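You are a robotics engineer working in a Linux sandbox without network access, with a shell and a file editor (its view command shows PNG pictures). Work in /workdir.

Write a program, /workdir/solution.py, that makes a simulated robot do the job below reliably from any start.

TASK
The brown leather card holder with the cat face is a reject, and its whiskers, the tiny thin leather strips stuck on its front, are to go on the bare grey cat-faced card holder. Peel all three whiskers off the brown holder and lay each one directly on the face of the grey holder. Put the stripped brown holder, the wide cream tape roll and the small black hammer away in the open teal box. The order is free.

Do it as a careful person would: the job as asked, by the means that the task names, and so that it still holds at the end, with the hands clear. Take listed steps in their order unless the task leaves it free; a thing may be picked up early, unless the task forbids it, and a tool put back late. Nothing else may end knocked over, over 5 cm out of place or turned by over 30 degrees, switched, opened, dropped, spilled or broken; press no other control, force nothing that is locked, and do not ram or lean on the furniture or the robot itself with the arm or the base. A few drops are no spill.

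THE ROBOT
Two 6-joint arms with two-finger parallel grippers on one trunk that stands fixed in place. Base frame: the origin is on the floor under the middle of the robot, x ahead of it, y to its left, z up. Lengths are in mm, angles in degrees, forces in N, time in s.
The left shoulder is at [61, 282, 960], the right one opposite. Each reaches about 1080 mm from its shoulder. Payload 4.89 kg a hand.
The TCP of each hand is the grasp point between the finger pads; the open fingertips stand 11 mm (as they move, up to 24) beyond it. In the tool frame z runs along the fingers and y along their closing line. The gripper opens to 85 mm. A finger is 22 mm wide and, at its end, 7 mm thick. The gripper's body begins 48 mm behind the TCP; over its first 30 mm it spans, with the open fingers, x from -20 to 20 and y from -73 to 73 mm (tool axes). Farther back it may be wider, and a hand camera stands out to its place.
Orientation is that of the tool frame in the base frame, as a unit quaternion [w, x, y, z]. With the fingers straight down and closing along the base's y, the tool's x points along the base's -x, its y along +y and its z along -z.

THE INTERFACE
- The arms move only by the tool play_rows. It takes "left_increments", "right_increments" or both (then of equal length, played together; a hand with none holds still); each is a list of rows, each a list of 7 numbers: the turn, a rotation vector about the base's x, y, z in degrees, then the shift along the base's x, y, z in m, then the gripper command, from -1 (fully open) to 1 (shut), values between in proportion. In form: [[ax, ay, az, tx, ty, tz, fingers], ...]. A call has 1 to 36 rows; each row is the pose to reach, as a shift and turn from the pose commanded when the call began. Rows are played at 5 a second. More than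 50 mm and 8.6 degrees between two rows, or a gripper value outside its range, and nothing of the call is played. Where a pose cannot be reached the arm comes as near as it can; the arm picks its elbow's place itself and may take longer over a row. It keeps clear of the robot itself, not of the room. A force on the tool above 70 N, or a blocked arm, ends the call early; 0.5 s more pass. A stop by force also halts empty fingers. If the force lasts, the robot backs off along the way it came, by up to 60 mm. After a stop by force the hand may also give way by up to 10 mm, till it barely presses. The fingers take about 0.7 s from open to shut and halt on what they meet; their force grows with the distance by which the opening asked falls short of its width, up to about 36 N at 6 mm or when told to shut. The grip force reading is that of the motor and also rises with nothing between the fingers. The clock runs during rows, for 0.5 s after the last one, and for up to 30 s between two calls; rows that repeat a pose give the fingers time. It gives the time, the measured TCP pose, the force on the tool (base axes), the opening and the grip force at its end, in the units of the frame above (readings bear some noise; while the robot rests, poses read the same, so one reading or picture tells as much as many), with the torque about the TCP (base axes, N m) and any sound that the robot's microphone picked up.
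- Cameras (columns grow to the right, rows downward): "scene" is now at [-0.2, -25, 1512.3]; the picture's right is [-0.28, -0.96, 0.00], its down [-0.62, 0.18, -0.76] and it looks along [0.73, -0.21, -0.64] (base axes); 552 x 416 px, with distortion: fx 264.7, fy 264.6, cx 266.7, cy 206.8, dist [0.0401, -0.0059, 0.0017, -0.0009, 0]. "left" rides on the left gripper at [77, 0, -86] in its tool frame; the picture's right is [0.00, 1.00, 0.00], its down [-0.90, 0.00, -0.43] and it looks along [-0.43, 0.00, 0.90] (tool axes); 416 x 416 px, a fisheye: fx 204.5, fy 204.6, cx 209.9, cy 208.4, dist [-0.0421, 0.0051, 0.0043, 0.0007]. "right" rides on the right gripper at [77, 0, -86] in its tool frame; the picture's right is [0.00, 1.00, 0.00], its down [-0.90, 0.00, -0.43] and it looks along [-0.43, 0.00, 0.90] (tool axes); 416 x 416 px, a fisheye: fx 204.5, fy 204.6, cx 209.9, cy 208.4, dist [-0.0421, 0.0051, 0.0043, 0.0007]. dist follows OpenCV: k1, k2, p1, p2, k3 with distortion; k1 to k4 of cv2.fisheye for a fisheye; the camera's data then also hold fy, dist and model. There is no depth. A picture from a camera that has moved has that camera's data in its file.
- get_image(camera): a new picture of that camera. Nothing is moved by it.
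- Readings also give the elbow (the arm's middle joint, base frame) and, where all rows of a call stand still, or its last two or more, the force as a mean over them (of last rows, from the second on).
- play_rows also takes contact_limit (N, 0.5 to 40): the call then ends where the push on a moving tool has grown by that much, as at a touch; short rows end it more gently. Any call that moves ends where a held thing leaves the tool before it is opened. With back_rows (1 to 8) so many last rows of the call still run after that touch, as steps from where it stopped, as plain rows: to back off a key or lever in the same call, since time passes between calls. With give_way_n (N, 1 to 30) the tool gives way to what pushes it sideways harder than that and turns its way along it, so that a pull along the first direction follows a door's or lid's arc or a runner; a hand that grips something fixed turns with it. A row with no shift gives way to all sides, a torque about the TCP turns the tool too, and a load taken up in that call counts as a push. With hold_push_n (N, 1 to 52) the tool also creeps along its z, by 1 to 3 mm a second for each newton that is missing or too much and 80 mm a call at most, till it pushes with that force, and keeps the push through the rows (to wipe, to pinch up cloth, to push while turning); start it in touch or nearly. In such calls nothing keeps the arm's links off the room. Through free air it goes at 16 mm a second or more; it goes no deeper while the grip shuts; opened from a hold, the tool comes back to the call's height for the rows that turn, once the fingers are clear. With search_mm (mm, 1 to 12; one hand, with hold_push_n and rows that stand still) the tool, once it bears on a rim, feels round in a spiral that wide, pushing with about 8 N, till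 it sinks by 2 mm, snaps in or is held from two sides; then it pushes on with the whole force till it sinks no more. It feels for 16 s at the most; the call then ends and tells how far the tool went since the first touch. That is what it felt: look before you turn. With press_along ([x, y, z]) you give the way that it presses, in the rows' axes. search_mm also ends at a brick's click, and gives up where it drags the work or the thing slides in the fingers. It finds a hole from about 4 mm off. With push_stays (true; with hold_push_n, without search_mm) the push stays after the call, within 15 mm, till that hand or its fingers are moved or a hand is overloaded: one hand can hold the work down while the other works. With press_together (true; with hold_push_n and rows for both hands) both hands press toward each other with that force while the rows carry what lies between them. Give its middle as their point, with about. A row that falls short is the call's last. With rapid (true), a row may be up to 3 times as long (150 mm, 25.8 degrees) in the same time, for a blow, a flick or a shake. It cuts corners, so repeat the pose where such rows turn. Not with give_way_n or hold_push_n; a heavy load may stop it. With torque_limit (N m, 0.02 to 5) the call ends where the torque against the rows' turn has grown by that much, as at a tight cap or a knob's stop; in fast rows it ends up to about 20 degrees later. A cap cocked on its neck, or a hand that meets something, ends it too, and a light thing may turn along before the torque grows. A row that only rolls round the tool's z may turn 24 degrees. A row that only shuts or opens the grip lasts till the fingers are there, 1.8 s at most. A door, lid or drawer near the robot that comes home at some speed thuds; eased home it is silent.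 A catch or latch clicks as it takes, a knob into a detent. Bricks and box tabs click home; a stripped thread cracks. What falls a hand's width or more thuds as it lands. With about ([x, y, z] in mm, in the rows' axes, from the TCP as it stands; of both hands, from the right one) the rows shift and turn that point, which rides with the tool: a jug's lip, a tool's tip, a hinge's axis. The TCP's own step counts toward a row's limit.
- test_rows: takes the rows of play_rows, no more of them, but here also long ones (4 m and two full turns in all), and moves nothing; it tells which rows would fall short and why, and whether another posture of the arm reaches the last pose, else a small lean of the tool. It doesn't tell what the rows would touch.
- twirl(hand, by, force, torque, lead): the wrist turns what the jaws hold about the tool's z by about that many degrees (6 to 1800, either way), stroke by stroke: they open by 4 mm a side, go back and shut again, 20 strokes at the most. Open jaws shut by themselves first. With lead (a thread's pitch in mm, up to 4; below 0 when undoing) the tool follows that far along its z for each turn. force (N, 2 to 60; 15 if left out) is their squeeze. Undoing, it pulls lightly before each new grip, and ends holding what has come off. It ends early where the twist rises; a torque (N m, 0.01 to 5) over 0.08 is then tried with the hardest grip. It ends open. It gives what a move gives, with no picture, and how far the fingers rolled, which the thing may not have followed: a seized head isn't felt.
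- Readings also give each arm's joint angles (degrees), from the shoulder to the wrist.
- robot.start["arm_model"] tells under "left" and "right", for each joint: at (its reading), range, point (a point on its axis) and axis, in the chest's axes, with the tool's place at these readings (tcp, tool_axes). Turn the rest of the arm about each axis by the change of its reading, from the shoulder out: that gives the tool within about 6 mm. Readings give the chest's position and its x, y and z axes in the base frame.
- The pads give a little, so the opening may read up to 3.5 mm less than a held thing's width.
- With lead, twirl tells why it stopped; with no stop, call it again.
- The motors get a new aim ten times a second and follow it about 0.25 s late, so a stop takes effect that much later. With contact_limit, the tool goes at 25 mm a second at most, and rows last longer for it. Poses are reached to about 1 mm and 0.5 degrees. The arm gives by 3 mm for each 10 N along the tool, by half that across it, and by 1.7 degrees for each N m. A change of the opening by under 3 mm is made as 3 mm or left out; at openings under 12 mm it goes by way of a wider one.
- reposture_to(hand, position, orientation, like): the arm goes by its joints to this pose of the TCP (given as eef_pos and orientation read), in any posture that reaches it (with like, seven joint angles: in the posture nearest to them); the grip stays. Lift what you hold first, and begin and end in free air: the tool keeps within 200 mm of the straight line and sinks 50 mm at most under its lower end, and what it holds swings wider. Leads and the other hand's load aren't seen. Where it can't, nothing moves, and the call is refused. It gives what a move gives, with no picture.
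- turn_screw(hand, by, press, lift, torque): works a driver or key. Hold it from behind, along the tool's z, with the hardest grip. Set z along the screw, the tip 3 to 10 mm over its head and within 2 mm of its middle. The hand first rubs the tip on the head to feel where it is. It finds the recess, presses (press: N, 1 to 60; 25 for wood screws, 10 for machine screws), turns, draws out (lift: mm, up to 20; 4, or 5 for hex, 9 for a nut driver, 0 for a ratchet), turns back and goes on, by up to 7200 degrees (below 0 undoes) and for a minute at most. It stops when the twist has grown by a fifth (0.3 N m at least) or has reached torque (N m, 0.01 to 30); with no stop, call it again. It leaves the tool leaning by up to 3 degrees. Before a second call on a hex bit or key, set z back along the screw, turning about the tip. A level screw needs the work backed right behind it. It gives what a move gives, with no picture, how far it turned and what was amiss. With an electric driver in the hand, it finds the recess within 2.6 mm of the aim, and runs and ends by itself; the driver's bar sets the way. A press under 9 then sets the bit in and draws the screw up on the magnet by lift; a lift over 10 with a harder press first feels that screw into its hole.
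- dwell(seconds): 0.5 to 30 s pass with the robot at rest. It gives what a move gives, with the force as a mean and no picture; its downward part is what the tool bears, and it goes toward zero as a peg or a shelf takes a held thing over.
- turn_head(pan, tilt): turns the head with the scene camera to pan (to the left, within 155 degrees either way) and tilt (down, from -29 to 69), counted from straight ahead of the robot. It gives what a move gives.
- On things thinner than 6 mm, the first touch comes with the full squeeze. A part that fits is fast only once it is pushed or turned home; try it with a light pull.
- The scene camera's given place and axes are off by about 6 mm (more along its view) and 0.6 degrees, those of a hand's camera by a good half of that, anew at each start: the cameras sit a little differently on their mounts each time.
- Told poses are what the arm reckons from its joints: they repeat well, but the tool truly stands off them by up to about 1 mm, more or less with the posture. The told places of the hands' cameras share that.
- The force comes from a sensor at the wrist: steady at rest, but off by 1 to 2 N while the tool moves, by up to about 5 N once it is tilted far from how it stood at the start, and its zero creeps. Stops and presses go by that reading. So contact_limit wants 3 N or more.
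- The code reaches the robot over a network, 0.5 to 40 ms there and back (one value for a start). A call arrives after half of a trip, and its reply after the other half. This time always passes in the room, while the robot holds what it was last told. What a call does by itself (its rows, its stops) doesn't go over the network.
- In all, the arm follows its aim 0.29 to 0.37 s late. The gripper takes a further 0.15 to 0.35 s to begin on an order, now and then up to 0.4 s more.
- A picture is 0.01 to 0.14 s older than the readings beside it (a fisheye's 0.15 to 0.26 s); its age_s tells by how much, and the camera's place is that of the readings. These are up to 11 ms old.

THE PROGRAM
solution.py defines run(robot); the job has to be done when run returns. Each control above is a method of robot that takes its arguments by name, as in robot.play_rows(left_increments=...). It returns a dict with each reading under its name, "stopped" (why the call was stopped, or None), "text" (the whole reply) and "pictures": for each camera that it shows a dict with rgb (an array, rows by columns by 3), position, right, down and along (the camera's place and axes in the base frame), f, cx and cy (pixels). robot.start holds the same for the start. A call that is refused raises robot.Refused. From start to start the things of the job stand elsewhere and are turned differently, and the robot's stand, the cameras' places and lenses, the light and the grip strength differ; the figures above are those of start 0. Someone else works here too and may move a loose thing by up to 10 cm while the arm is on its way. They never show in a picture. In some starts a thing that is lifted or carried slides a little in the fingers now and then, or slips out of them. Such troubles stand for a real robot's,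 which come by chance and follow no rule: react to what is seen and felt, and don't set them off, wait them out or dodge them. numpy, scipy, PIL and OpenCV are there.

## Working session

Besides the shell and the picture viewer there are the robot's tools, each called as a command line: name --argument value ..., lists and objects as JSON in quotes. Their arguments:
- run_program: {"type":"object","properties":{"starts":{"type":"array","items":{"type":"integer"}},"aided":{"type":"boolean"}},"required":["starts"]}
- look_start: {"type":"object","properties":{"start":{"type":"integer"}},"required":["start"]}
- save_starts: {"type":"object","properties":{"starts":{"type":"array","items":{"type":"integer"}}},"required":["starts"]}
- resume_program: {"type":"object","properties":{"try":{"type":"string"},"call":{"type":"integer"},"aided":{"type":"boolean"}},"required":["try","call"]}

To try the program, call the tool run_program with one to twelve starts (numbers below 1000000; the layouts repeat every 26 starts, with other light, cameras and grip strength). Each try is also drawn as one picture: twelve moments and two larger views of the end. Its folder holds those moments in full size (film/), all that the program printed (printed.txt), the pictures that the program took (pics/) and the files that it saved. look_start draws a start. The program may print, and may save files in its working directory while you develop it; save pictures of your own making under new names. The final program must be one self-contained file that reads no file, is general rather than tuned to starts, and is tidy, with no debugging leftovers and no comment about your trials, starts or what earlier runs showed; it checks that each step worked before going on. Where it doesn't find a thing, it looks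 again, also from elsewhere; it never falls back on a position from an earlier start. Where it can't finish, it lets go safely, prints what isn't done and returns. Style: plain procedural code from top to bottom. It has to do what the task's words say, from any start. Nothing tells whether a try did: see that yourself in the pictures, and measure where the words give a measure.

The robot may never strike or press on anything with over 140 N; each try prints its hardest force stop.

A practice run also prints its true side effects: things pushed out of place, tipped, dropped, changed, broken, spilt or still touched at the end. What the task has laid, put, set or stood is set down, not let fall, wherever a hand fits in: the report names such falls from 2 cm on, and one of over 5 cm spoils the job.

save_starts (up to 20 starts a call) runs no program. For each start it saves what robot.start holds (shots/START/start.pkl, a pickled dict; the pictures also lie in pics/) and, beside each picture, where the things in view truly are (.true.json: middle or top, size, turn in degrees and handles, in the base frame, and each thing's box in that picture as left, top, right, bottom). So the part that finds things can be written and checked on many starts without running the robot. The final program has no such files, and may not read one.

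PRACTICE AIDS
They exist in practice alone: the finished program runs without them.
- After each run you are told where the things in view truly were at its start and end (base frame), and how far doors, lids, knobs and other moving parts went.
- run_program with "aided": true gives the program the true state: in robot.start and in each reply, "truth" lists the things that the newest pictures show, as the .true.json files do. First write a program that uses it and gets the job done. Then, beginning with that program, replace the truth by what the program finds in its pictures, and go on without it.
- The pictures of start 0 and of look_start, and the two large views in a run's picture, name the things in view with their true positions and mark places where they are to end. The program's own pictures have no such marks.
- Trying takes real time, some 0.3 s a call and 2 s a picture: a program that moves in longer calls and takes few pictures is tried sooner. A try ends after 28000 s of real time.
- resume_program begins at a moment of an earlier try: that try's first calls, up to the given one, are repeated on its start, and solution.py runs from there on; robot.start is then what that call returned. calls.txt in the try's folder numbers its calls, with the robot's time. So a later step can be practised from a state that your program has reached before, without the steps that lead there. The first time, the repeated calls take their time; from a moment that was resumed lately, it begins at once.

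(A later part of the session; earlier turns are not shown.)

```bash
cd /workdir; wc -l dev/p*.py dev/d9_debug.py; cat dev/build.sh; cat dev/ed.py; cat dev/p4_job.py
```

```text
  232 dev/p1_head.py
  136 dev/p2a_cam.py
  194 dev/p2b_find.py
  198 dev/p3_plan.py
  449 dev/p4_job.py
   35 dev/d9_debug.py
 1244 total
cd /workdir; cat dev/p1_head.py dev/p2a_cam.py dev/p2b_find.py dev/p3_plan.py dev/p4_job.py > solution.py
[ "$1" = final ] || cat dev/d9_debug.py >> solution.py
python3 -c "import ast;ast.parse(open('solution.py').read())" && wc -l solution.py
def sub(f,a,b):
    f='/workdir/dev/'+f; s=open(f).read(); assert s.count(a)==1,(f,a,s.count(a)); open(f,'w').write(s.replace(a,b))
def between(f,a,b,new):
    f='/workdir/dev/'+f; s=open(f).read(); i=s.index(a); j=s.index(b,i) if b else len(s); open(f,'w').write(s[:i]+new+s[j:])
P1,P2A,P2B,P3,P4,D9='p1_head.py','p2a_cam.py','p2b_find.py','p3_plan.py','p4_job.py','d9_debug.py'


# ---------------------------------------------------------------- getting about

def move(hand, *goals, **options):
    stopped = go(hand, *goals, **options)
    if stopped:
        raise Trouble(stopped)


def shifted_along_arm(hand, poses, distances):
    """Copies of the poses, moved level away from the shoulder by each of the distances."""
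    poses = np.repeat(poses[..., None, :, :], len(distances), -3)
    poses[..., :2, 3] += np.asarray(distances)[:, None] * unit(poses[..., :2, 3] - SHOULDER[hand][:2])
    return poses


def within_reach(hand, pose):
    poses = shifted_along_arm(hand, pose, sorted(range(-300, 300, 5), key=abs))
    stretch = posture(hand, poses)[0]
    return poses[np.argmax((stretch > STRETCH_MIN) & (stretch < STRETCH_MAX))]


def travel(hand, goal, width=None, lowest=TRAVEL, **options):
    """Goes up, across and down to the goal; crosses no lower than told, and high enough to clear the box."""
    start, width = now["aim"][hand], now["width"][hand] if width is None else width
    for height in np.arange(lowest, max(lowest, TRAVEL) + 61.0, 20.0):
        up, over = (within_reach(hand, at_height(pose, max(pose[2, 3], height))) for pose in (start, goal))
        if room_outside(way_between(hand, up, over)[::12], max(width, now["width"][hand])).min() > 8.0:
            break
    legs = [pose for pose, end in ((up, start), (over, goal)) if pose[2, 3] > end[2, 3] + 1.0]
    if legs and legs[0] is up and width > now["width"][hand]:
        move(hand, legs.pop(0), **options)
    move(hand, *legs, goal, width=width, **{"settle": 2, **options})


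def park(hand):
    travel(hand, shift(530.0, SIDE[hand] * 500.0, BENCH + 400.0) @ pointing_down(0.0), OPEN, settle=0)


def use(hand):
    """Clears the way for a hand and, the first time, finds how its camera sits from views of the bench."""
    if now["hand"] != hand:
        park(HANDS[hand == HANDS[0]])
        now["hand"] = hand
    if hand not in now["surveys"]:
        near, far = now["survey line"]
        views = []
        for part, height, twist, pitch in ((0.1, 280, -80, 0), (1.0, 280, 80, 0), (0.5, 230, 0, 10),
                                           (0.3, 260, 130, 0), (0.7, 260, -130, 0)):
            views.append(look_at(near + part * (far - near), height, twist, pitch))
            if len(views) >= 3 and calibrate(views):
                break
        now["surveys"][hand] = views


# ---------------------------------------------------------------- looking

def look():
    hand = now["hand"]
    now["views"].append(as_view(hand, now["robot"].get_image(camera=hand)["pictures"][hand]))
    return now["views"][-1]


def viewpoint(target, height, yaw, pitch):
    """The tool pose that puts the camera at this height, with the target in clear view beside the fingers."""
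    pose = pointing_down(yaw, pitch)
    eye = on_bench(*target[:2], yaw) @ shift(-height * np.tan(np.radians(pitch + 10.0)), 0.0, height)
    pose[:3, 3] = eye[:3, 3] - pose[:3, :3] @ CAMERA_IN_TOOL
    return pose


def look_at(target, height, twist=None, pitch=0):
    """Takes a picture of a point on the bench from above, as nearly as the arm allows."""
    hand = now["hand"]
    twist = posture(hand, now["aim"][hand])[1] if twist is None else twist
    pulls = np.array([0, -20, 20, -50, 50, -90, 90, -140, 140, -200, -300, -450])
    choices = list(itertools.product((0, 40, 110), range(0, 360, 15), (-15, 0, 10, 20, 30)))
    poses = shifted_along_arm(hand, np.array([viewpoint(target, height + more, *rest) for more, *rest in choices]), pulls)
    costs = (np.array([0.5 * more + abs(lean - pitch) for more, _, lean in choices])[:, None] + 0.6 * np.abs(pulls)
             + 0.2 * np.abs(posture(hand, poses)[1] - twist) + np.where(reachable(hand, poses, 12.0), 0.0, np.inf))
    for pose in poses.reshape(-1, 4, 4)[np.argsort(costs.ravel())]:
        if room_outside(pose, OPEN) > 15.0:
            travel(hand, pose, OPEN)
            return look()


def sightings(name, views):
    """Where these views seem to show a thing, the best match first."""
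    found = []
    for view in views:
        eye = camera_pose(view)
        ahead = np.clip((BENCH - eye[2, 3]) / min(eye[2, 2], -0.5) * (0.5 if view["fisheye"] else 1.0), 0.0, None)
        centre = np.r_[(eye[:3, 3] + ahead * eye[:3, 2])[:2], BENCH]
        found.append(spot(view, name, centre, min(1.4 * (eye[2, 3] - BENCH), 600.0)))
    return [pose for pose, match in sorted(found, key=lambda fit: -fit[1]) if match > 0.68 * SURE[name]]


def follow(name, leads, height):
    """Looks from close above at places where a thing may be; gives the view that shows it for sure, or None."""
    tried = []
    while leads and len(tried) < 5:
        lead = leads.pop(0)
        looks = sum(apart(lead, other) < 40.0 for other in tried)
        if looks < 2:
            tried.append(lead)
            twist = (posture(now["hand"], now["aim"][now["hand"]])[1] + 270.0) % 360.0 - 180.0 if looks else None
            view = look_at(lead[:3, 3], height, twist)
            pose, match = spot(view, name, lead[:3, 3], 130.0)
            if match > SURE[name] and apart(pose, lead) < 50.0:
                now[name] = pose
                return view
            leads = sightings(name, [view]) + leads
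    return None


def locate(name, height=260.0):
    """Finds a thing from close above: where it was, where pictures hint at it, or else all over the bench."""
    hand, known = now["hand"], [now[other][:3, 3] for other in (name, "box", "brown holder") if other in now]
    view = follow(name, [now[name]] if name in now else sightings(name, now["views"][:3] + now["views"][3:][-4:]), height)
    lookouts = [np.array([x, y, BENCH]) for x in (420, 660, 900) for y in range(-720, 721, 240)
                if 300.0 < np.hypot(x, y - SHOULDER[hand][1]) < 1050.0]
    lookouts = sorted(lookouts, key=lambda point: np.linalg.norm(point - (known or [tool(hand)[:3, 3]])[0]))[:9]
    while view is None and lookouts:
        view = follow(name, sightings(name, [look_at(lookouts.pop(0), 380.0)]), height)
    if view is None:
        raise Trouble(f"the {name} is nowhere to be seen")
    return view


def still_there(name, view, slack):
    """Updates a thing's pose from a view that may show it only in part; tells whether it has stayed put."""
    before = now[name]
    pose, match = fit_outline(view, name, before)
    if match < SURE[name] or apart(pose, before) > 5.0:
        other, better = spot(view, name, before[:3, 3], 125.0)
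        if better > match + 0.05:
            pose, match = other, better
    if match < 0.78 * SURE[name]:
        raise Trouble(f"the {name} is not where it was")
    now[name] = pose
    return np.abs(carry(pose, STRIP * 4) - carry(before, STRIP * 4)).max() < slack or (
        SHAPES[name][1] == 1 and apart(pose, before) < slack)


def look_past(name, hover, **options):
    """Goes near a pose that hovers over a thing, but to where the fingers don't hide the thing, and looks."""
    hand = now["hand"]
    middle = now[name][:3, 3] + SHAPES[name][0] * UP
    poses = np.array([shift(x, y) @ hover for x in range(-150, 151, 10) for y in range(-150, 151, 10)])
    x, y, z = (carry(np.linalg.inv(poses), middle[None])[:, 0] - CAMERA_IN_TOOL).T
    hidden = np.maximum(np.degrees(np.arctan2(-x, z)) - 19.0, 0.0) + np.maximum(np.degrees(np.arctan2(np.abs(y), z)) - 15.0, 0.0)
    costs = hidden + 0.05 * np.linalg.norm(poses[:, :2, 3] - hover[:2, 3], axis=1)
    travel(hand, poses[cheapest(hand, poses, costs, "the " + name)], min(now["width"][hand], NARROW), **options)
    return look()


# ---------------------------------------------------------------- the whiskers

def whiskers_on_brown(first_side):
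    """Looks at the brown holder's face from close by and from three sides."""
    hand, name = now["hand"], "brown holder"
    locate(name)
    poses = []
    for side in range(first_side, first_side + 360, 120):
        options = [viewpoint(now[name][:3, 3], height, yaw_of(now[name]) + side + more, 28)
                   for height in (90, 110) for more in (0, 20, -20, 40, -40)]
        poses += [pose for pose in options if reachable(hand, pose, 6.0) and room_outside(pose, OPEN) > 15.0][:1]
    backwards = posture(hand, now["aim"][hand])[1] > 0.0
    seen = []
    for pose in sorted(poses, key=lambda pose: posture(hand, pose)[1], reverse=bool(backwards)):
        travel(hand, pose, OPEN, lowest=LOW + 25.0)
        view = look()
        if not still_there(name, view, 20.0):
            raise Trouble("the brown holder was moved")
        seen.append((view, now[name]))
    if len(seen) < 2:
        raise Trouble("the brown holder can't be seen from close by")
    calibrate(now["surveys"][hand] + [view for view, _ in seen])
    return stuck_whiskers(seen)


def whiskers_on_grey():
    """The whiskers that lie well on the grey holder's face and those that lie askew, in its frame."""
    view = locate("grey holder", 150.0)
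    laid, askew = [], []
    for whisker in loose_whiskers(view, now["grey holder"], grid(shift(0.0, 0.0, FACE), 66, 54, STRIP_CELL)):
        clear = gaps_to(whisker, points_of(laid) + list(NOSE), WHISKER_LENGTH / 2 - 2.0, 0.5) > 0.0
        (laid if clear and inside_face(whisker) > -1.0 else askew).append(whisker)
    return laid, askew


def dropped_whiskers():
    """Searches the bench between and around the holders; gives the first whisker that two views agree on."""
    brown, grey = now["brown holder"][:3, 3], now["grey holder"][:3, 3]
    middle, aside = (brown + grey) / 2, 80.0 * np.cross(UP, unit(grey - brown))
    for target in (middle, brown, grey, middle + aside, middle - aside):
        for whisker in loose_whiskers(look_at(target, 160.0), now["bench"], grid(shift(*target[:2]), 110, 110, STRIP_CELL)):
            placed = now["bench"] @ whisker
            misses = sum(apart(placed, failed) < 20.0 for failed in now["failed"])
            if misses < 4 and inside_face(np.linalg.inv(now["grey holder"]) @ placed) < -1.0:
                view = look_at(placed[:3, 3], 140.0)
                roll, match = spot(view, "tape roll", placed[:3, 3], 60.0)
                if match > 0.7 * SURE["tape roll"] and abs(apart(roll, placed) - TAPE_INNER) < 14.0:
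                    continue
                for again in loose_whiskers(view, now["bench"], grid(shift(*whisker[:3, 3]), 45, 45, STRIP_CELL)):
                    if gaps_to(whisker, [again[:3, 3]], 6.0, 3.0) < 0.0:
                        return [again]
    raise Trouble("a whisker is nowhere to be seen")


def take_whisker(base, whiskers, others):
    """Pinches one of the whiskers with the fingertips pressed on its ground, and peels it off; gives the grasp."""
    hand = now["hand"]
    index, grasp = whisker_grasp(hand, base, whiskers, others)
    hover = raised(now[base] @ whiskers[index] @ grasp, HOVER)
    if base != "bench" and not still_there(base, look_past(base, hover, lowest=LOW), 20.0):
        raise Trouble(f"the {base} was moved")
    pick = now[base] @ whiskers.pop(index) @ grasp
    travel(hand, raised(pick, 8.0), NARROW, lowest=LOW, step=25.0, settle=1)
    now["failed"].append(pick)
    if not touch(hand, raised(pick, -8.0)) or tool(hand)[2, 3] > pick[2, 3] + 2.5:
        raise Trouble("the fingers found no level ground beside the whisker")
    for width in (8.0, 0.0):
        press(hand, 3.5)
        set_fingers(hand, width)
    now["taken from"] = pick
    check_hold(hand, WHISKER_HELD, "whisker")
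    now["failed"].pop()
    move(hand, raised(now["aim"][hand], 10.0), step=2.5, settle=1)
    check_hold(hand, WHISKER_HELD, "whisker")
    return grasp


def lay_whisker(grasp, laid):
    hand, name = now["hand"], "grey holder"
    for _ in range(3):
        place = whisker_place(hand, grasp, laid)
        if still_there(name, look_past(name, raised(now[name] @ place @ grasp, HOVER), lowest=LOW), 8.0):
            break
    else:
        raise Trouble("the grey holder keeps moving")
    drop = now[name] @ place @ grasp
    travel(hand, raised(drop, 7.0), lowest=LOW, step=25.0, settle=1)
    check_hold(hand, WHISKER_HELD, "whisker")
    if not touch(hand, raised(drop, -4.0)):
        raise Trouble("the grey holder's face was not felt")
    move(hand, raised(now["aim"][hand], 0.8))
    release(hand, NARROW - 1.0)
    move(hand, raised(now["aim"][hand], 12.0), step=4.0)


def move_whiskers():
    """Goes on until three whiskers are seen lying on the grey holder's face."""
    stuck, due, searches = [], None, 0
    for round_ in range(14):
        laid, askew = whiskers_on_grey()
        if len(laid) >= 3 and not stuck:
            return
        try:
            if len(laid) != due and "brown holder" not in now["stowed"]:
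                due = None
                stuck = whiskers_on_brown(-90 + 60 * round_)[:3 - len(laid)]
            due = len(laid) + 1
            if stuck:
                grasp = take_whisker("brown holder", stuck, [])
            elif askew:
                grasp = take_whisker("grey holder", askew, laid)
            else:
                searches += 1
                dropped = dropped_whiskers(searches)
                if not dropped and searches >= 3:
                    break
                grasp = take_whisker("bench", dropped, [])
            lay_whisker(grasp, laid)
        except Trouble as trouble:
            recover(trouble)
    raise Trouble("not all three whiskers lie on the grey holder")


# ---------------------------------------------------------------- holding and letting go

def check_hold(hand, widths, name):
    if not widths[0] < opening(hand) < widths[1]:
        raise Trouble(f"the {name} is not between the fingers")


def release(hand, width):
    set_fingers(hand, width)
    now["taken from"] = None


def recover(trouble):
    """Sets down what is still in the fingers where it was taken from, and lifts the hand clear."""
    print("Trying again:", trouble)
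    hand, origin = now["hand"], now["taken from"]
    if origin is not None and opening(hand) > 1.0:
        try:
            if apart(now["aim"][hand], origin) > 10.0:
                travel(hand, raised(origin, 45.0), lowest=TRAVEL + 30.0, step=25.0, settle=0)
            touch(hand, raised(origin, -2.0), step=3.0)
        except Trouble as more:
            print("While setting it down:", more)
    if origin is not None:
        release(hand, min(opening(hand) + 11.0, OPEN))
    go(hand, within_reach(hand, at_height(now["aim"][hand], max(now["aim"][hand][2, 3], TRAVEL))), step=25.0)


# ---------------------------------------------------------------- into the box

def take(name):
    """Grips a thing in a way that lets it go into the box, and lifts it; gives that way."""
    hand = best_grasp(name, WAYS[name](), HANDS)[0]
    if hand != now["hand"]:
        use(hand)
        locate("box")
        locate(name)
    ways = WAYS[name]()
    hand, grasp, key = best_grasp(name, ways, [hand])
    travel(hand, raised(now[name] @ grasp, 60.0), ways["wide"])
    if not still_there(name, look(), 10.0):
        raise Trouble(f"the {name} was moved")
    pick = now[name] @ grasp
    reach_gain = fingertip(np.mean(ways["held"])) - fingertip(ways["wide"])
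    move(hand, raised(pick, 24.0 if name != "brown holder" else 8.0), step=20.0)
    if touch(hand, raised(pick, -ways["feel"]), step=2.0):
        if now["aim"][hand][2, 3] > pick[2, 3] + 5.0:
            now["failed"].append(pick)
            raise Trouble(f"the fingers came down on something beside the {name}")
        move(hand, raised(now["aim"][hand], max(reach_gain - 0.8, 0.5)))
    set_fingers(hand, 0.0)
    now["taken from"] = pick
    move(hand, raised(now["aim"][hand], 25.0), step=6.0, settle=1)
    if not ways["held"][0] < opening(hand) < ways["held"][1]:
        now["failed"].append(pick)
    check_hold(hand, ways["held"], name)
    return ways, grasp, key


def lower_into_box(name, ways, grasp, key):
    hand = now["hand"]
    for _ in range(4):
        cost, drop = best_drop(hand, ways, grasp, key, 0.0)
        if not np.isfinite(cost):
            raise Trouble(f"the {name} won't go into the box as it is held")
        above = raised(drop, OVER_RIM)
        before = now["box"]
        if still_there("box", look_past("box", above, lowest=above[2, 3], step=25.0), 6.0):
            break
    else:
        raise Trouble("the box keeps moving")
    drop = now["box"] @ np.linalg.inv(before) @ drop
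    move(hand, raised(drop, OVER_RIM), step=25.0, settle=1)
    check_hold(hand, ways["held"], name)
    stopped = go(hand, raised(drop, -10.0), step=4.0, contact_limit=3.0)
    if now["aim"][hand][2, 3] > drop[2, 3] + ways["leeway"]:
        go(hand, raised(drop, OVER_RIM), step=15.0)
        raise Trouble(f"the {name} stopped short of the box's floor: {stopped}")
    release(hand, ways["free"])
    move(hand, raised(drop, OVER_RIM), step=15.0)


def shows_in_box(view, name):
    """The roll shows as a pale ring, the holder as a brown patch and the hammer as a long, unbroken dark line."""
    if name == "tape roll":
        fits = [spot(view, name, now["box"][:3, 3] + height * UP, 24.0) for height in (6.0, 14.0)]
        return max(match for _, match in fits) > 0.4
    level, seen = top_down(view, grid(raised(now["box"], BOX_RIM), 58, 58, 1.0), "level")
    if name == "brown holder":
        return np.sum(seen & (redness(level) > 0.25)) > 250
    pale, runs = np.percentile(level[seen, 0], 90), []
    for yaw in range(0, 180, 4):
        points = grid(turn("z", yaw) @ shift(z=BOX_RIM), 84, 40, 2.0)
        level, seen = top_down(view, carry(now["box"], points), "level")
        red = np.where(seen & (np.abs(points[..., :2]).max(-1) < 59.0), level[..., 0], pale)
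        runs.append(cv2.dilate(cv2.blur(red, (3, 2)), np.ones((1, 55), np.uint8)).min())
    return min(runs) < pale - 0.95


def put_away(name):
    """Goes on until the thing is seen inside the box."""
    locate(name)
    for _ in range(7):
        if np.abs(carry(np.linalg.inv(now["box"]), now[name][None, :3, 3])[0, :2]).max() < BOX_INNER:
            break
        try:
            lower_into_box(name, *take(name))
        except Trouble as trouble:
            below = on_bench(*tool(now["hand"])[:2, 3], 0.0)
            recover(trouble)
            if follow(name, [now[name], below], 260.0) is not None:
                continue
        if shows_in_box(locate("box", 290.0), name):
            break
        locate(name)
    else:
        raise Trouble(f"the {name} is not in the box")
    now["stowed"].append(name)


# ---------------------------------------------------------------- the job

def get_bearings():
    """Finds the box and the holders, and takes up the hand that reaches both holders."""
    now["hand"] = HANDS[0]
    park(HANDS[1])
    locate("brown holder")
    near = now["brown holder"][:3, 3]
    towards = [pose[:3, 3] - near for pose in sightings("box", now["views"][:3]) if apart(pose, now["brown holder"]) > 100.0]
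    now["survey line"] = near, near + 240.0 * unit((towards + [near])[0] * (1.0, 1.0, 0.0))
    use(HANDS[0])
    locate("box", 290.0)
    locate("grey holder", 150.0)
    picks = np.array([raised(now[name], 30.0) @ pointing_down(0.0) for name in ("brown holder", "grey holder")])
    stretches = {hand: posture(hand, picks)[0] for hand in HANDS}
    spares = {hand: min(STRETCH_MAX - stretch.max(), stretch.min() - STRETCH_MIN) for hand, stretch in stretches.items()}
    use(max(HANDS, key=lambda hand: min(spares[hand], 40.0)))


def attempt(what, step, *arguments):
    """Runs a step; where it fails, lets go and says so."""
    try:
        step(*arguments)
        return True
    except (Trouble, now["robot"].Refused) as trouble:
        print(f"Not done: {what} ({trouble})")
        if now["taken from"] is not None:
            recover(trouble)
        return False


def run(robot):
    now.clear()
    now.update(robot=robot, reading=robot.start, mount={}, surveys={}, failed=[], stowed=[], bench=shift(z=BENCH))
    now.update({"taken from": None, "aim": {hand: tool(hand) for hand in HANDS}, "width": dict.fromkeys(HANDS, OPEN)})
    now["views"] = [as_view(camera, picture) for camera, picture in robot.start["pictures"].items()]
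    if attempt("the whole job", get_bearings):
        whisker_hand = now["hand"]
        stripped = attempt("moving the whiskers", move_whiskers)
        if stripped:
            attempt("putting the brown holder away", put_away, "brown holder")
        else:
            print("Not done: putting the brown holder away (it may still carry a whisker)")
        attempt("putting the tape roll away", put_away, "tape roll")
        attempt("putting the hammer away", put_away, "hammer")
        if stripped:
            attempt("changing hands", use, whisker_hand)
            attempt("keeping the whiskers on the grey holder", move_whiskers)
    attempt("drawing the hand back", park, now["hand"])
```

```bash
cd /workdir; cat dev/p1_head.py dev/p2a_cam.py
```

```text
"""Moves the three whiskers from the brown card holder to the grey one, then puts
the brown holder, the tape roll and the hammer into the teal box.

Lengths are in mm and angles in degrees. A pose is a 4 x 4 matrix in the base frame.
"""
import functools
import itertools

import cv2
import numpy as np
from scipy.optimize import least_squares
from scipy.spatial.transform import Rotation

# The bench and the things on it.
BENCH = 750.0                    # height of the bench top
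FACE = 4.5                       # a card holder's face over the bench
HOLDER_LENGTH, HOLDER_WIDTH = 102.0, 75.0
WHISKER_LENGTH = 26.0
TAPE_OUTER, TAPE_INNER, TAPE_HEIGHT = 44.0, 38.5, 19.0
HAMMER_LENGTH, HEAD_LENGTH, HEAD_THICKNESS = 160.0, 55.0, 17.0
BOX_INNER, BOX_OUTER, BOX_FLOOR, BOX_RIM = 62.0, 65.5, 4.0, 97.0

# The arms: an elbow arm with an offset wrist.
HANDS = ("right", "left")
SIDE = {"left": 1.0, "right": -1.0}
SHOULDER = {"left": np.array([60.0, 420.0, 960.0]), "right": np.array([60.0, -420.0, 960.0])}
WRIST_ASIDE, WRIST_AHEAD, WRIST_TO_TCP = 133.3, 99.7, 242.1
STRETCH_MIN, STRETCH_MAX, TWIST_MAX = 150.0, 806.0, 171.0
CAMERA_IN_TOOL = np.array([77.0, 0.0, -86.0])
OPEN, NARROW = 85.0, 14.0        # the fingers' full opening, and their opening around a whisker
FOOTPRINT = (11.0, 14.5)         # half the length and width that the fingertips then take up
WHISKER_HELD = (1.2, 6.5)        # the openings that show a whisker between them
TRAVEL = BENCH + 170.0           # TCP height at which an empty hand clears everything nearby
LOW = BENCH + 55.0               # TCP height at which it clears the flat things
HOVER = 36.0                     # height of the fingertips over a holder for a last look
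OVER_RIM = BOX_RIM + 18.0        # the lift that takes a thing from the box's floor to above its rim

UP = np.array([0.0, 0.0, 1.0])
now = {}                         # the robot, its last reading and what is known so far


class Trouble(Exception):
    """A step that could not be carried out."""


# ---------------------------------------------------------------- poses

def shift(x=0.0, y=0.0, z=0.0):
    pose = np.eye(4)
    pose[:3, 3] = x, y, z
    return pose


def turn(axis, angle):
    pose = np.eye(4)
    i, j = {"x": (1, 2), "y": (2, 0), "z": (0, 1)}[axis]
    c, s = np.cos(np.radians(angle)), np.sin(np.radians(angle))
    pose[i, i], pose[i, j], pose[j, i], pose[j, j] = c, -s, s, c
    return pose


def on_bench(x, y, yaw):
    return shift(x, y, BENCH) @ turn("z", yaw)


def yaw_of(pose):
    return np.degrees(np.arctan2(pose[1, 0], pose[0, 0]))


def pointing_down(yaw, pitch=0.0, roll=0.0):
    """Fingers down, the camera behind them as seen along yaw; pitch swings the fingers ahead."""
    return turn("z", yaw) @ turn("x", roll) @ turn("y", 180.0 - pitch)


def raised(pose, height):
    return shift(z=height) @ pose


def at_height(pose, z):
    return raised(pose, z - pose[2, 3])


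def carry(poses, points):
    """Points given in the frame of each pose, in the frame that the poses are given in."""
    return points @ np.swapaxes(poses[..., :3, :3], -1, -2) + poses[..., None, :3, 3]


def unit(vectors):
    return vectors / np.linalg.norm(vectors, axis=-1, keepdims=True)


def apart(a, b):
    return np.linalg.norm(a[:2, 3] - b[:2, 3])


def tilt_of(poses):
    return np.degrees(np.arccos(np.clip(-poses[..., 2, 2], -1.0, 1.0)))


# ---------------------------------------------------------------- the arm's shape

def wrist_axis(hand, position, along):
    """The axis of the last joint but one, and how far the arm is stretched to reach it."""
    wrist = position - WRIST_TO_TCP * along - SHOULDER[hand]
    radius = np.maximum(np.hypot(wrist[..., 0], wrist[..., 1]), WRIST_ASIDE)
    heading = np.arctan2(wrist[..., 1], wrist[..., 0]) + SIDE[hand] * np.arcsin(WRIST_ASIDE / radius)
    across = np.stack([-np.sin(heading), np.cos(heading), 0.0 * heading], -1)
    axis = unit(np.cross(along, across))
    return axis, np.linalg.norm(wrist + SIDE[hand] * WRIST_ASIDE * across - WRIST_AHEAD * axis, axis=-1)


def posture(hand, poses):
    """The arm's stretch and the twist of its last joint at these tool poses."""
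    along, ahead = poses[..., :3, 2], -poses[..., :3, 0]
    axis, stretch = wrist_axis(hand, poses[..., :3, 3], along)
    sine = np.sum(np.cross(ahead, axis) * along, -1)
    return stretch, np.degrees(np.arctan2(sine, np.sum(ahead * axis, -1)))


def reachable(hand, poses, spare=0.0):
    stretch, twist = posture(hand, poses)
    return (stretch > STRETCH_MIN + spare) & (stretch < STRETCH_MAX - spare) & (np.abs(twist) < TWIST_MAX - spare / 2)


def fingertip(width):
    """How far the fingertips stand beyond the TCP at this opening."""
    return np.sqrt(57.5 ** 2 - (width / 2 - 5.7) ** 2) - 33.0


@functools.lru_cache
def hand_outline(width):
    """Points on the outside of the fingers, the gripper's body and the camera, in the tool frame."""
    tip, half = fingertip(width), width / 2
    elbow = (14.0, 62.0 + width * 0.08, -64.0 - width * 0.28)
    finger = [(11.0, half + 7.5, tip), (11.0, half + 13.0, tip - 34.0), (14.0, half + 31.5, tip - 50.0), elbow,
              (14.0, 55.0, -100.0)]
    link = [(20.0, half + 10.0, tip - 42.0), (20.0, 20.0, -66.0), (30.0, 38.0, -66.0), (32.0, 32.0, -240.0)]
    points = []
    for chain in (finger, link):
        for a, b in zip(chain, chain[1:]):
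            points += list(np.linspace(a, b, 6))
    points = [p * (sx, sy, 1) for p in points for sx in (1, -1) for sy in (1, -1)]
    for along in (0.0, 0.35):
        points += [CAMERA_IN_TOOL * (1 - along, 1, 1) + corner
                   for corner in itertools.product((-16, 16), (-22, 22), (-30, 10))]
    return np.unique(np.round(points, 1), axis=0)


# ---------------------------------------------------------------- moving

def note(reading):
    now["reading"] = reading
    return reading


def tool(hand):
    """The measured pose of a hand's TCP."""
    w, x, y, z = now["reading"][hand + "_orientation"]
    pose = shift(*now["reading"][hand + "_eef_pos"])
    pose[:3, :3] = Rotation.from_quat([x, y, z, w]).as_matrix()
    return pose


def opening(hand):
    return now["reading"][hand + "_width"]


def play(hand, poses, **options):
    """Plays one call's worth of poses; returns why it stopped, or None."""
    start = now["aim"][hand]
    grip = float(np.clip(1.0 - 2.0 * now["width"][hand] / OPEN, -1.0, 1.0))
    rows = []
    for pose in poses:
        spin = Rotation.from_matrix(pose[:3, :3] @ start[:3, :3].T).as_rotvec(degrees=True)
        rows.append([*spin.tolist(), *((pose[:3, 3] - start[:3, 3]) / 1000.0).tolist(), grip])
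    reading = note(now["robot"].play_rows(**{hand + "_increments": rows}, **options))
    astray = np.linalg.norm(tool(hand)[:3, 3] - poses[-1][:3, 3]) > 4.0
    now["aim"][hand] = tool(hand) if reading["stopped"] or astray or "hold_push_n" in options else poses[-1]
    return reading["stopped"]


def way_between(hand, start, goal):
    """Closely spaced poses along a straight line; a long turn keeps within the last joint's range."""
    t = np.linspace(0.0, 1.0, 400)[:, None]
    poses = np.tile(np.eye(4), (len(t), 1, 1))
    poses[:, :3, 3] = (1 - t) * start[:3, 3] + t * goal[:3, 3]
    first, last = posture(hand, start)[1], posture(hand, goal)[1]
    if abs(last - first) < 45.0:
        spin = Rotation.from_matrix(goal[:3, :3] @ start[:3, :3].T).as_rotvec()
        poses[:, :3, :3] = Rotation.from_rotvec(t * spin).as_matrix() @ start[:3, :3]
    else:
        along = unit((1 - t) * start[:3, 2] + t * goal[:3, 2])
        axis = wrist_axis(hand, poses[:, :3, 3], along)[0]
        twist = np.radians((1 - t) * first + t * last)
        back = -(np.cos(twist) * axis + np.sin(twist) * np.cross(axis, along))
        poses[:, :3, :3] = np.stack([back, np.cross(along, back), along], -1)
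    return poses


def go(hand, *goals, width=None, step=40.0, settle=0, **options):
    """Moves through the goals, at most step mm a row; returns why it stopped, or None."""
    if width is not None:
        now["width"][hand] = width
    rows, start = [], now["aim"][hand]
    for goal in goals:
        poses = way_between(hand, start, goal)
        spins = Rotation.from_matrix(poses[1:, :3, :3] @ np.swapaxes(poses[:-1, :3, :3], 1, 2)).magnitude()
        lengths = np.linalg.norm(np.diff(poses[:, :3, 3], axis=0), axis=1)
        effort = np.cumsum(np.maximum(np.degrees(spins) / 7.5, lengths / step) + 1e-9)
        marks = np.linspace(0.0, effort[-1], int(np.ceil(effort[-1])) + 1)[1:-1]
        rows += list(poses[np.searchsorted(effort, marks) + 1]) + [goal]
        start = goal
    rows += [start] * settle
    for part in np.array_split(np.array(rows), int(np.ceil(len(rows) / 22))):
        stopped = play(hand, part, **options)
        if stopped:
            return stopped
    return None


def set_fingers(hand, width):
    now["width"][hand] = width
    return play(hand, [now["aim"][hand]] * 6)


def touch(hand, goal, step=1.5, force=3.0):
    """Moves slowly towards the goal; tells whether it met something on the way."""
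    return go(hand, goal, step=step, contact_limit=force) is not None


def press(hand, force):
    play(hand, [now["aim"][hand]] * 5, hold_push_n=force)


# ---------------------------------------------------------------- cameras

def as_view(camera, picture):
    """A picture with its camera's told pose and a mask of the pixels that show the room."""
    told = shift(*picture["position"])
    told[:3, :3] = Rotation.from_matrix(np.stack([picture["right"], picture["down"], picture["along"]], 1)).as_matrix()
    rgb = np.asarray(picture["rgb"], np.float32)
    clear = np.ones(rgb.shape[:2], np.uint8)
    if camera in HANDS:
        clear[:] = 0
        cv2.circle(clear, (round(picture["cx"]), round(picture["cy"])), round(0.49 * len(clear)), 1, -1)
    view = dict(camera=camera, told=told, rgb=rgb, level=cv2.GaussianBlur(np.log(rgb + 6.0), (0, 0), 0.6), clear=clear, fisheye=picture["model"] == "fisheye",
                focal=np.array([picture["f"], picture["fy"]]), middle=np.array([picture["cx"], picture["cy"]]),
                bend=np.asarray(picture["dist"], float))
    if camera in HANDS:
        hide_own_hand(view)
    return view


def hide_own_hand(view):
    width = opening(view["camera"])
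    tip, half = fingertip(width), width / 2
    outline = [(-11, half - 1, tip + 1), (11, half - 1, tip + 1), (11, half + 9, tip + 1), (11, half + 15, tip - 34),
               (14, half + 34, tip - 50), (14, 76, -90), (30, 0, -75), (30, 0, -58), (20, max(half - 8, 0), tip - 50),
               (-11, half - 1, tip - 40)]
    for side in (1, -1):
        corners = np.array(outline) * (1, side, 1)
        edge = np.concatenate([np.linspace(a, b, 8) for a, b in zip(corners, np.roll(corners, -1, 0))])
        hull = pixels(view, carry(tool(view["camera"]), edge))
        cv2.fillPoly(view["clear"], [np.round(hull).astype(np.int32)], 0)
    view["clear"][round(0.77 * len(view["clear"])):] = 0
    view["clear"] = cv2.erode(view["clear"], np.ones((9, 9), np.uint8))


def camera_pose(view, mount=None):
    """Where the camera truly stood: its told pose, corrected by how it sits on its mount."""
    return view["told"] @ (now["mount"].get(view["camera"], np.eye(4)) if mount is None else mount)


def pixels(view, points):
    pose, k = camera_pose(view), view["bend"]
    local = (points - pose[:3, 3]) @ pose[:3, :3]
    x, y, z = local[..., 0], local[..., 1], local[..., 2]
    if view["fisheye"]:
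        off = np.hypot(x, y) + 1e-9
        angle = np.arctan2(off, z)
        t = angle * angle
        scale = angle * (1 + t * (k[0] + t * (k[1] + t * (k[2] + t * k[3])))) / off
        flat = np.stack([x * scale, y * scale], -1)
    else:
        z = np.maximum(z, 0.4 * np.hypot(x, y) + 1e-9)
        x, y = x / z, y / z
        t = x * x + y * y
        scale = 1 + t * (k[0] + t * (k[1] + t * k[4]))
        flat = np.stack([x * scale + 2 * k[2] * x * y + k[3] * (t + 2 * x * x),
                         y * scale + k[2] * (t + 2 * y * y) + 2 * k[3] * x * y], -1)
    return flat * view["focal"] + view["middle"]


def sample(image, spots, border=cv2.BORDER_CONSTANT):
    """The image's values at these pixel places, whatever the shape of their array."""
    flat = spots.reshape(-1, 2).astype(np.float32)
    padded = np.concatenate([flat, np.zeros((-len(flat) % 1024, 2), np.float32)]).reshape(-1, 1024, 2)
    values = cv2.remap(image, padded, None, cv2.INTER_LINEAR, borderMode=border)
    return values.reshape(-1, *image.shape[2:])[:len(flat)].reshape(*spots.shape[:-1], *image.shape[2:])


def grid(frame, half_x, half_y, cell):
    """Points that cover a frame's plane, rows along its y and columns along its x."""
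    xs, ys = (np.arange(-round(half / cell), round(half / cell) + 1) * cell for half in (half_x, half_y))
    return frame[:3, 3] + xs[None, :, None] * frame[:3, 0] + ys[:, None, None] * frame[:3, 1]


def top_down(view, points, layer="rgb"):
    """The picture redrawn on a grid of points, and which of them it shows."""
    spots = pixels(view, points)
    return sample(view[layer], spots), sample(view["clear"], spots) > 0


def contrast(rgb):
    """Fine detail of a picture as 8-bit grey, whatever the light on it."""
    level = cv2.GaussianBlur(np.log(rgb[..., 0] + 8.0), (0, 0), 1.0)
    return np.clip(128 + 250 * (level - cv2.GaussianBlur(level, (0, 0), 8.0)), 0, 255).astype(np.uint8)


def shared_marks(first, second):
    """Marks on the bench that two views both show, as the points where each of them sees them."""
    eyes = [camera_pose(view)[:3, 3] for view in (first, second)]
    points = grid(shift(*((eyes[0] + eyes[1]) / 2)[:2], BENCH), 280, 280, 1.25)
    (a, seen_a), (b, seen_b) = top_down(first, points), top_down(second, points)
    usable = seen_a & seen_b
    for eye in eyes:
        usable &= np.linalg.norm(points - eye, axis=-1) < 2.2 * (eye[2] - BENCH)
    usable = cv2.erode(usable.astype(np.uint8), np.ones((19, 19), np.uint8))
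    a, b = contrast(a), contrast(b)
    here = cv2.goodFeaturesToTrack(a, 250, 0.05, 8, mask=usable, blockSize=7)
    if here is None:
        return np.zeros((0, 3)), np.zeros((0, 3))
    there, found, misfit = cv2.calcOpticalFlowPyrLK(a, b, here, None, winSize=(19, 19), maxLevel=2)
    back = cv2.calcOpticalFlowPyrLK(b, a, there, None, winSize=(19, 19), maxLevel=2)[0]
    good = ((found[:, 0] > 0) & (misfit[:, 0] < 22) & (np.linalg.norm(back - here, axis=-1)[:, 0] < 0.5)
            & (np.linalg.norm(there - here, axis=-1)[:, 0] < 18))
    return [points[0, 0] + 1.25 * np.pad(spots[good, 0], ((0, 0), (0, 1))) for spots in (here, there)]


def as_mount(numbers):
    mount = shift(*numbers[:3])
    mount[:3, :3] = Rotation.from_rotvec(numbers[3:], degrees=True).as_matrix()
    return mount


def calibrate(views):
    """Finds how a hand's camera sits on its mount, so that its views agree on the marks of the bench."""
    numbers, camera = np.zeros(6), views[0]["camera"]
    for slack in (3.0, 0.8):
        rays = [(view, (marks - camera_pose(view)[:3, 3]) @ camera_pose(view)[:3, :3])
                for pair in itertools.combinations(views, 2) for view, marks in zip(pair, shared_marks(*pair))]

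        def gaps(numbers):
            ends = []
            for view, local in rays:
                pose = camera_pose(view, as_mount(numbers))
                down = local @ pose[:3, :3].T
                ends.append(pose[:2, 3] + down[:, :2] * (BENCH - pose[2, 3]) / down[:, 2:])
            return np.concatenate(ends[::2]) - np.concatenate(ends[1::2])

        def misfits(numbers):
            gap = gaps(numbers)
            damped = gap / np.sqrt(1.0 + np.sum(gap ** 2, 1, keepdims=True) / slack ** 2)
            return np.r_[damped.ravel(), numbers / (2.5, 2.5, 5.0, 0.3, 0.3, 0.3)]

        numbers = least_squares(misfits, numbers).x
        now["mount"][camera] = as_mount(numbers)
    return np.sum(np.linalg.norm(gaps(numbers), axis=1) < 1.2) >= 60
```

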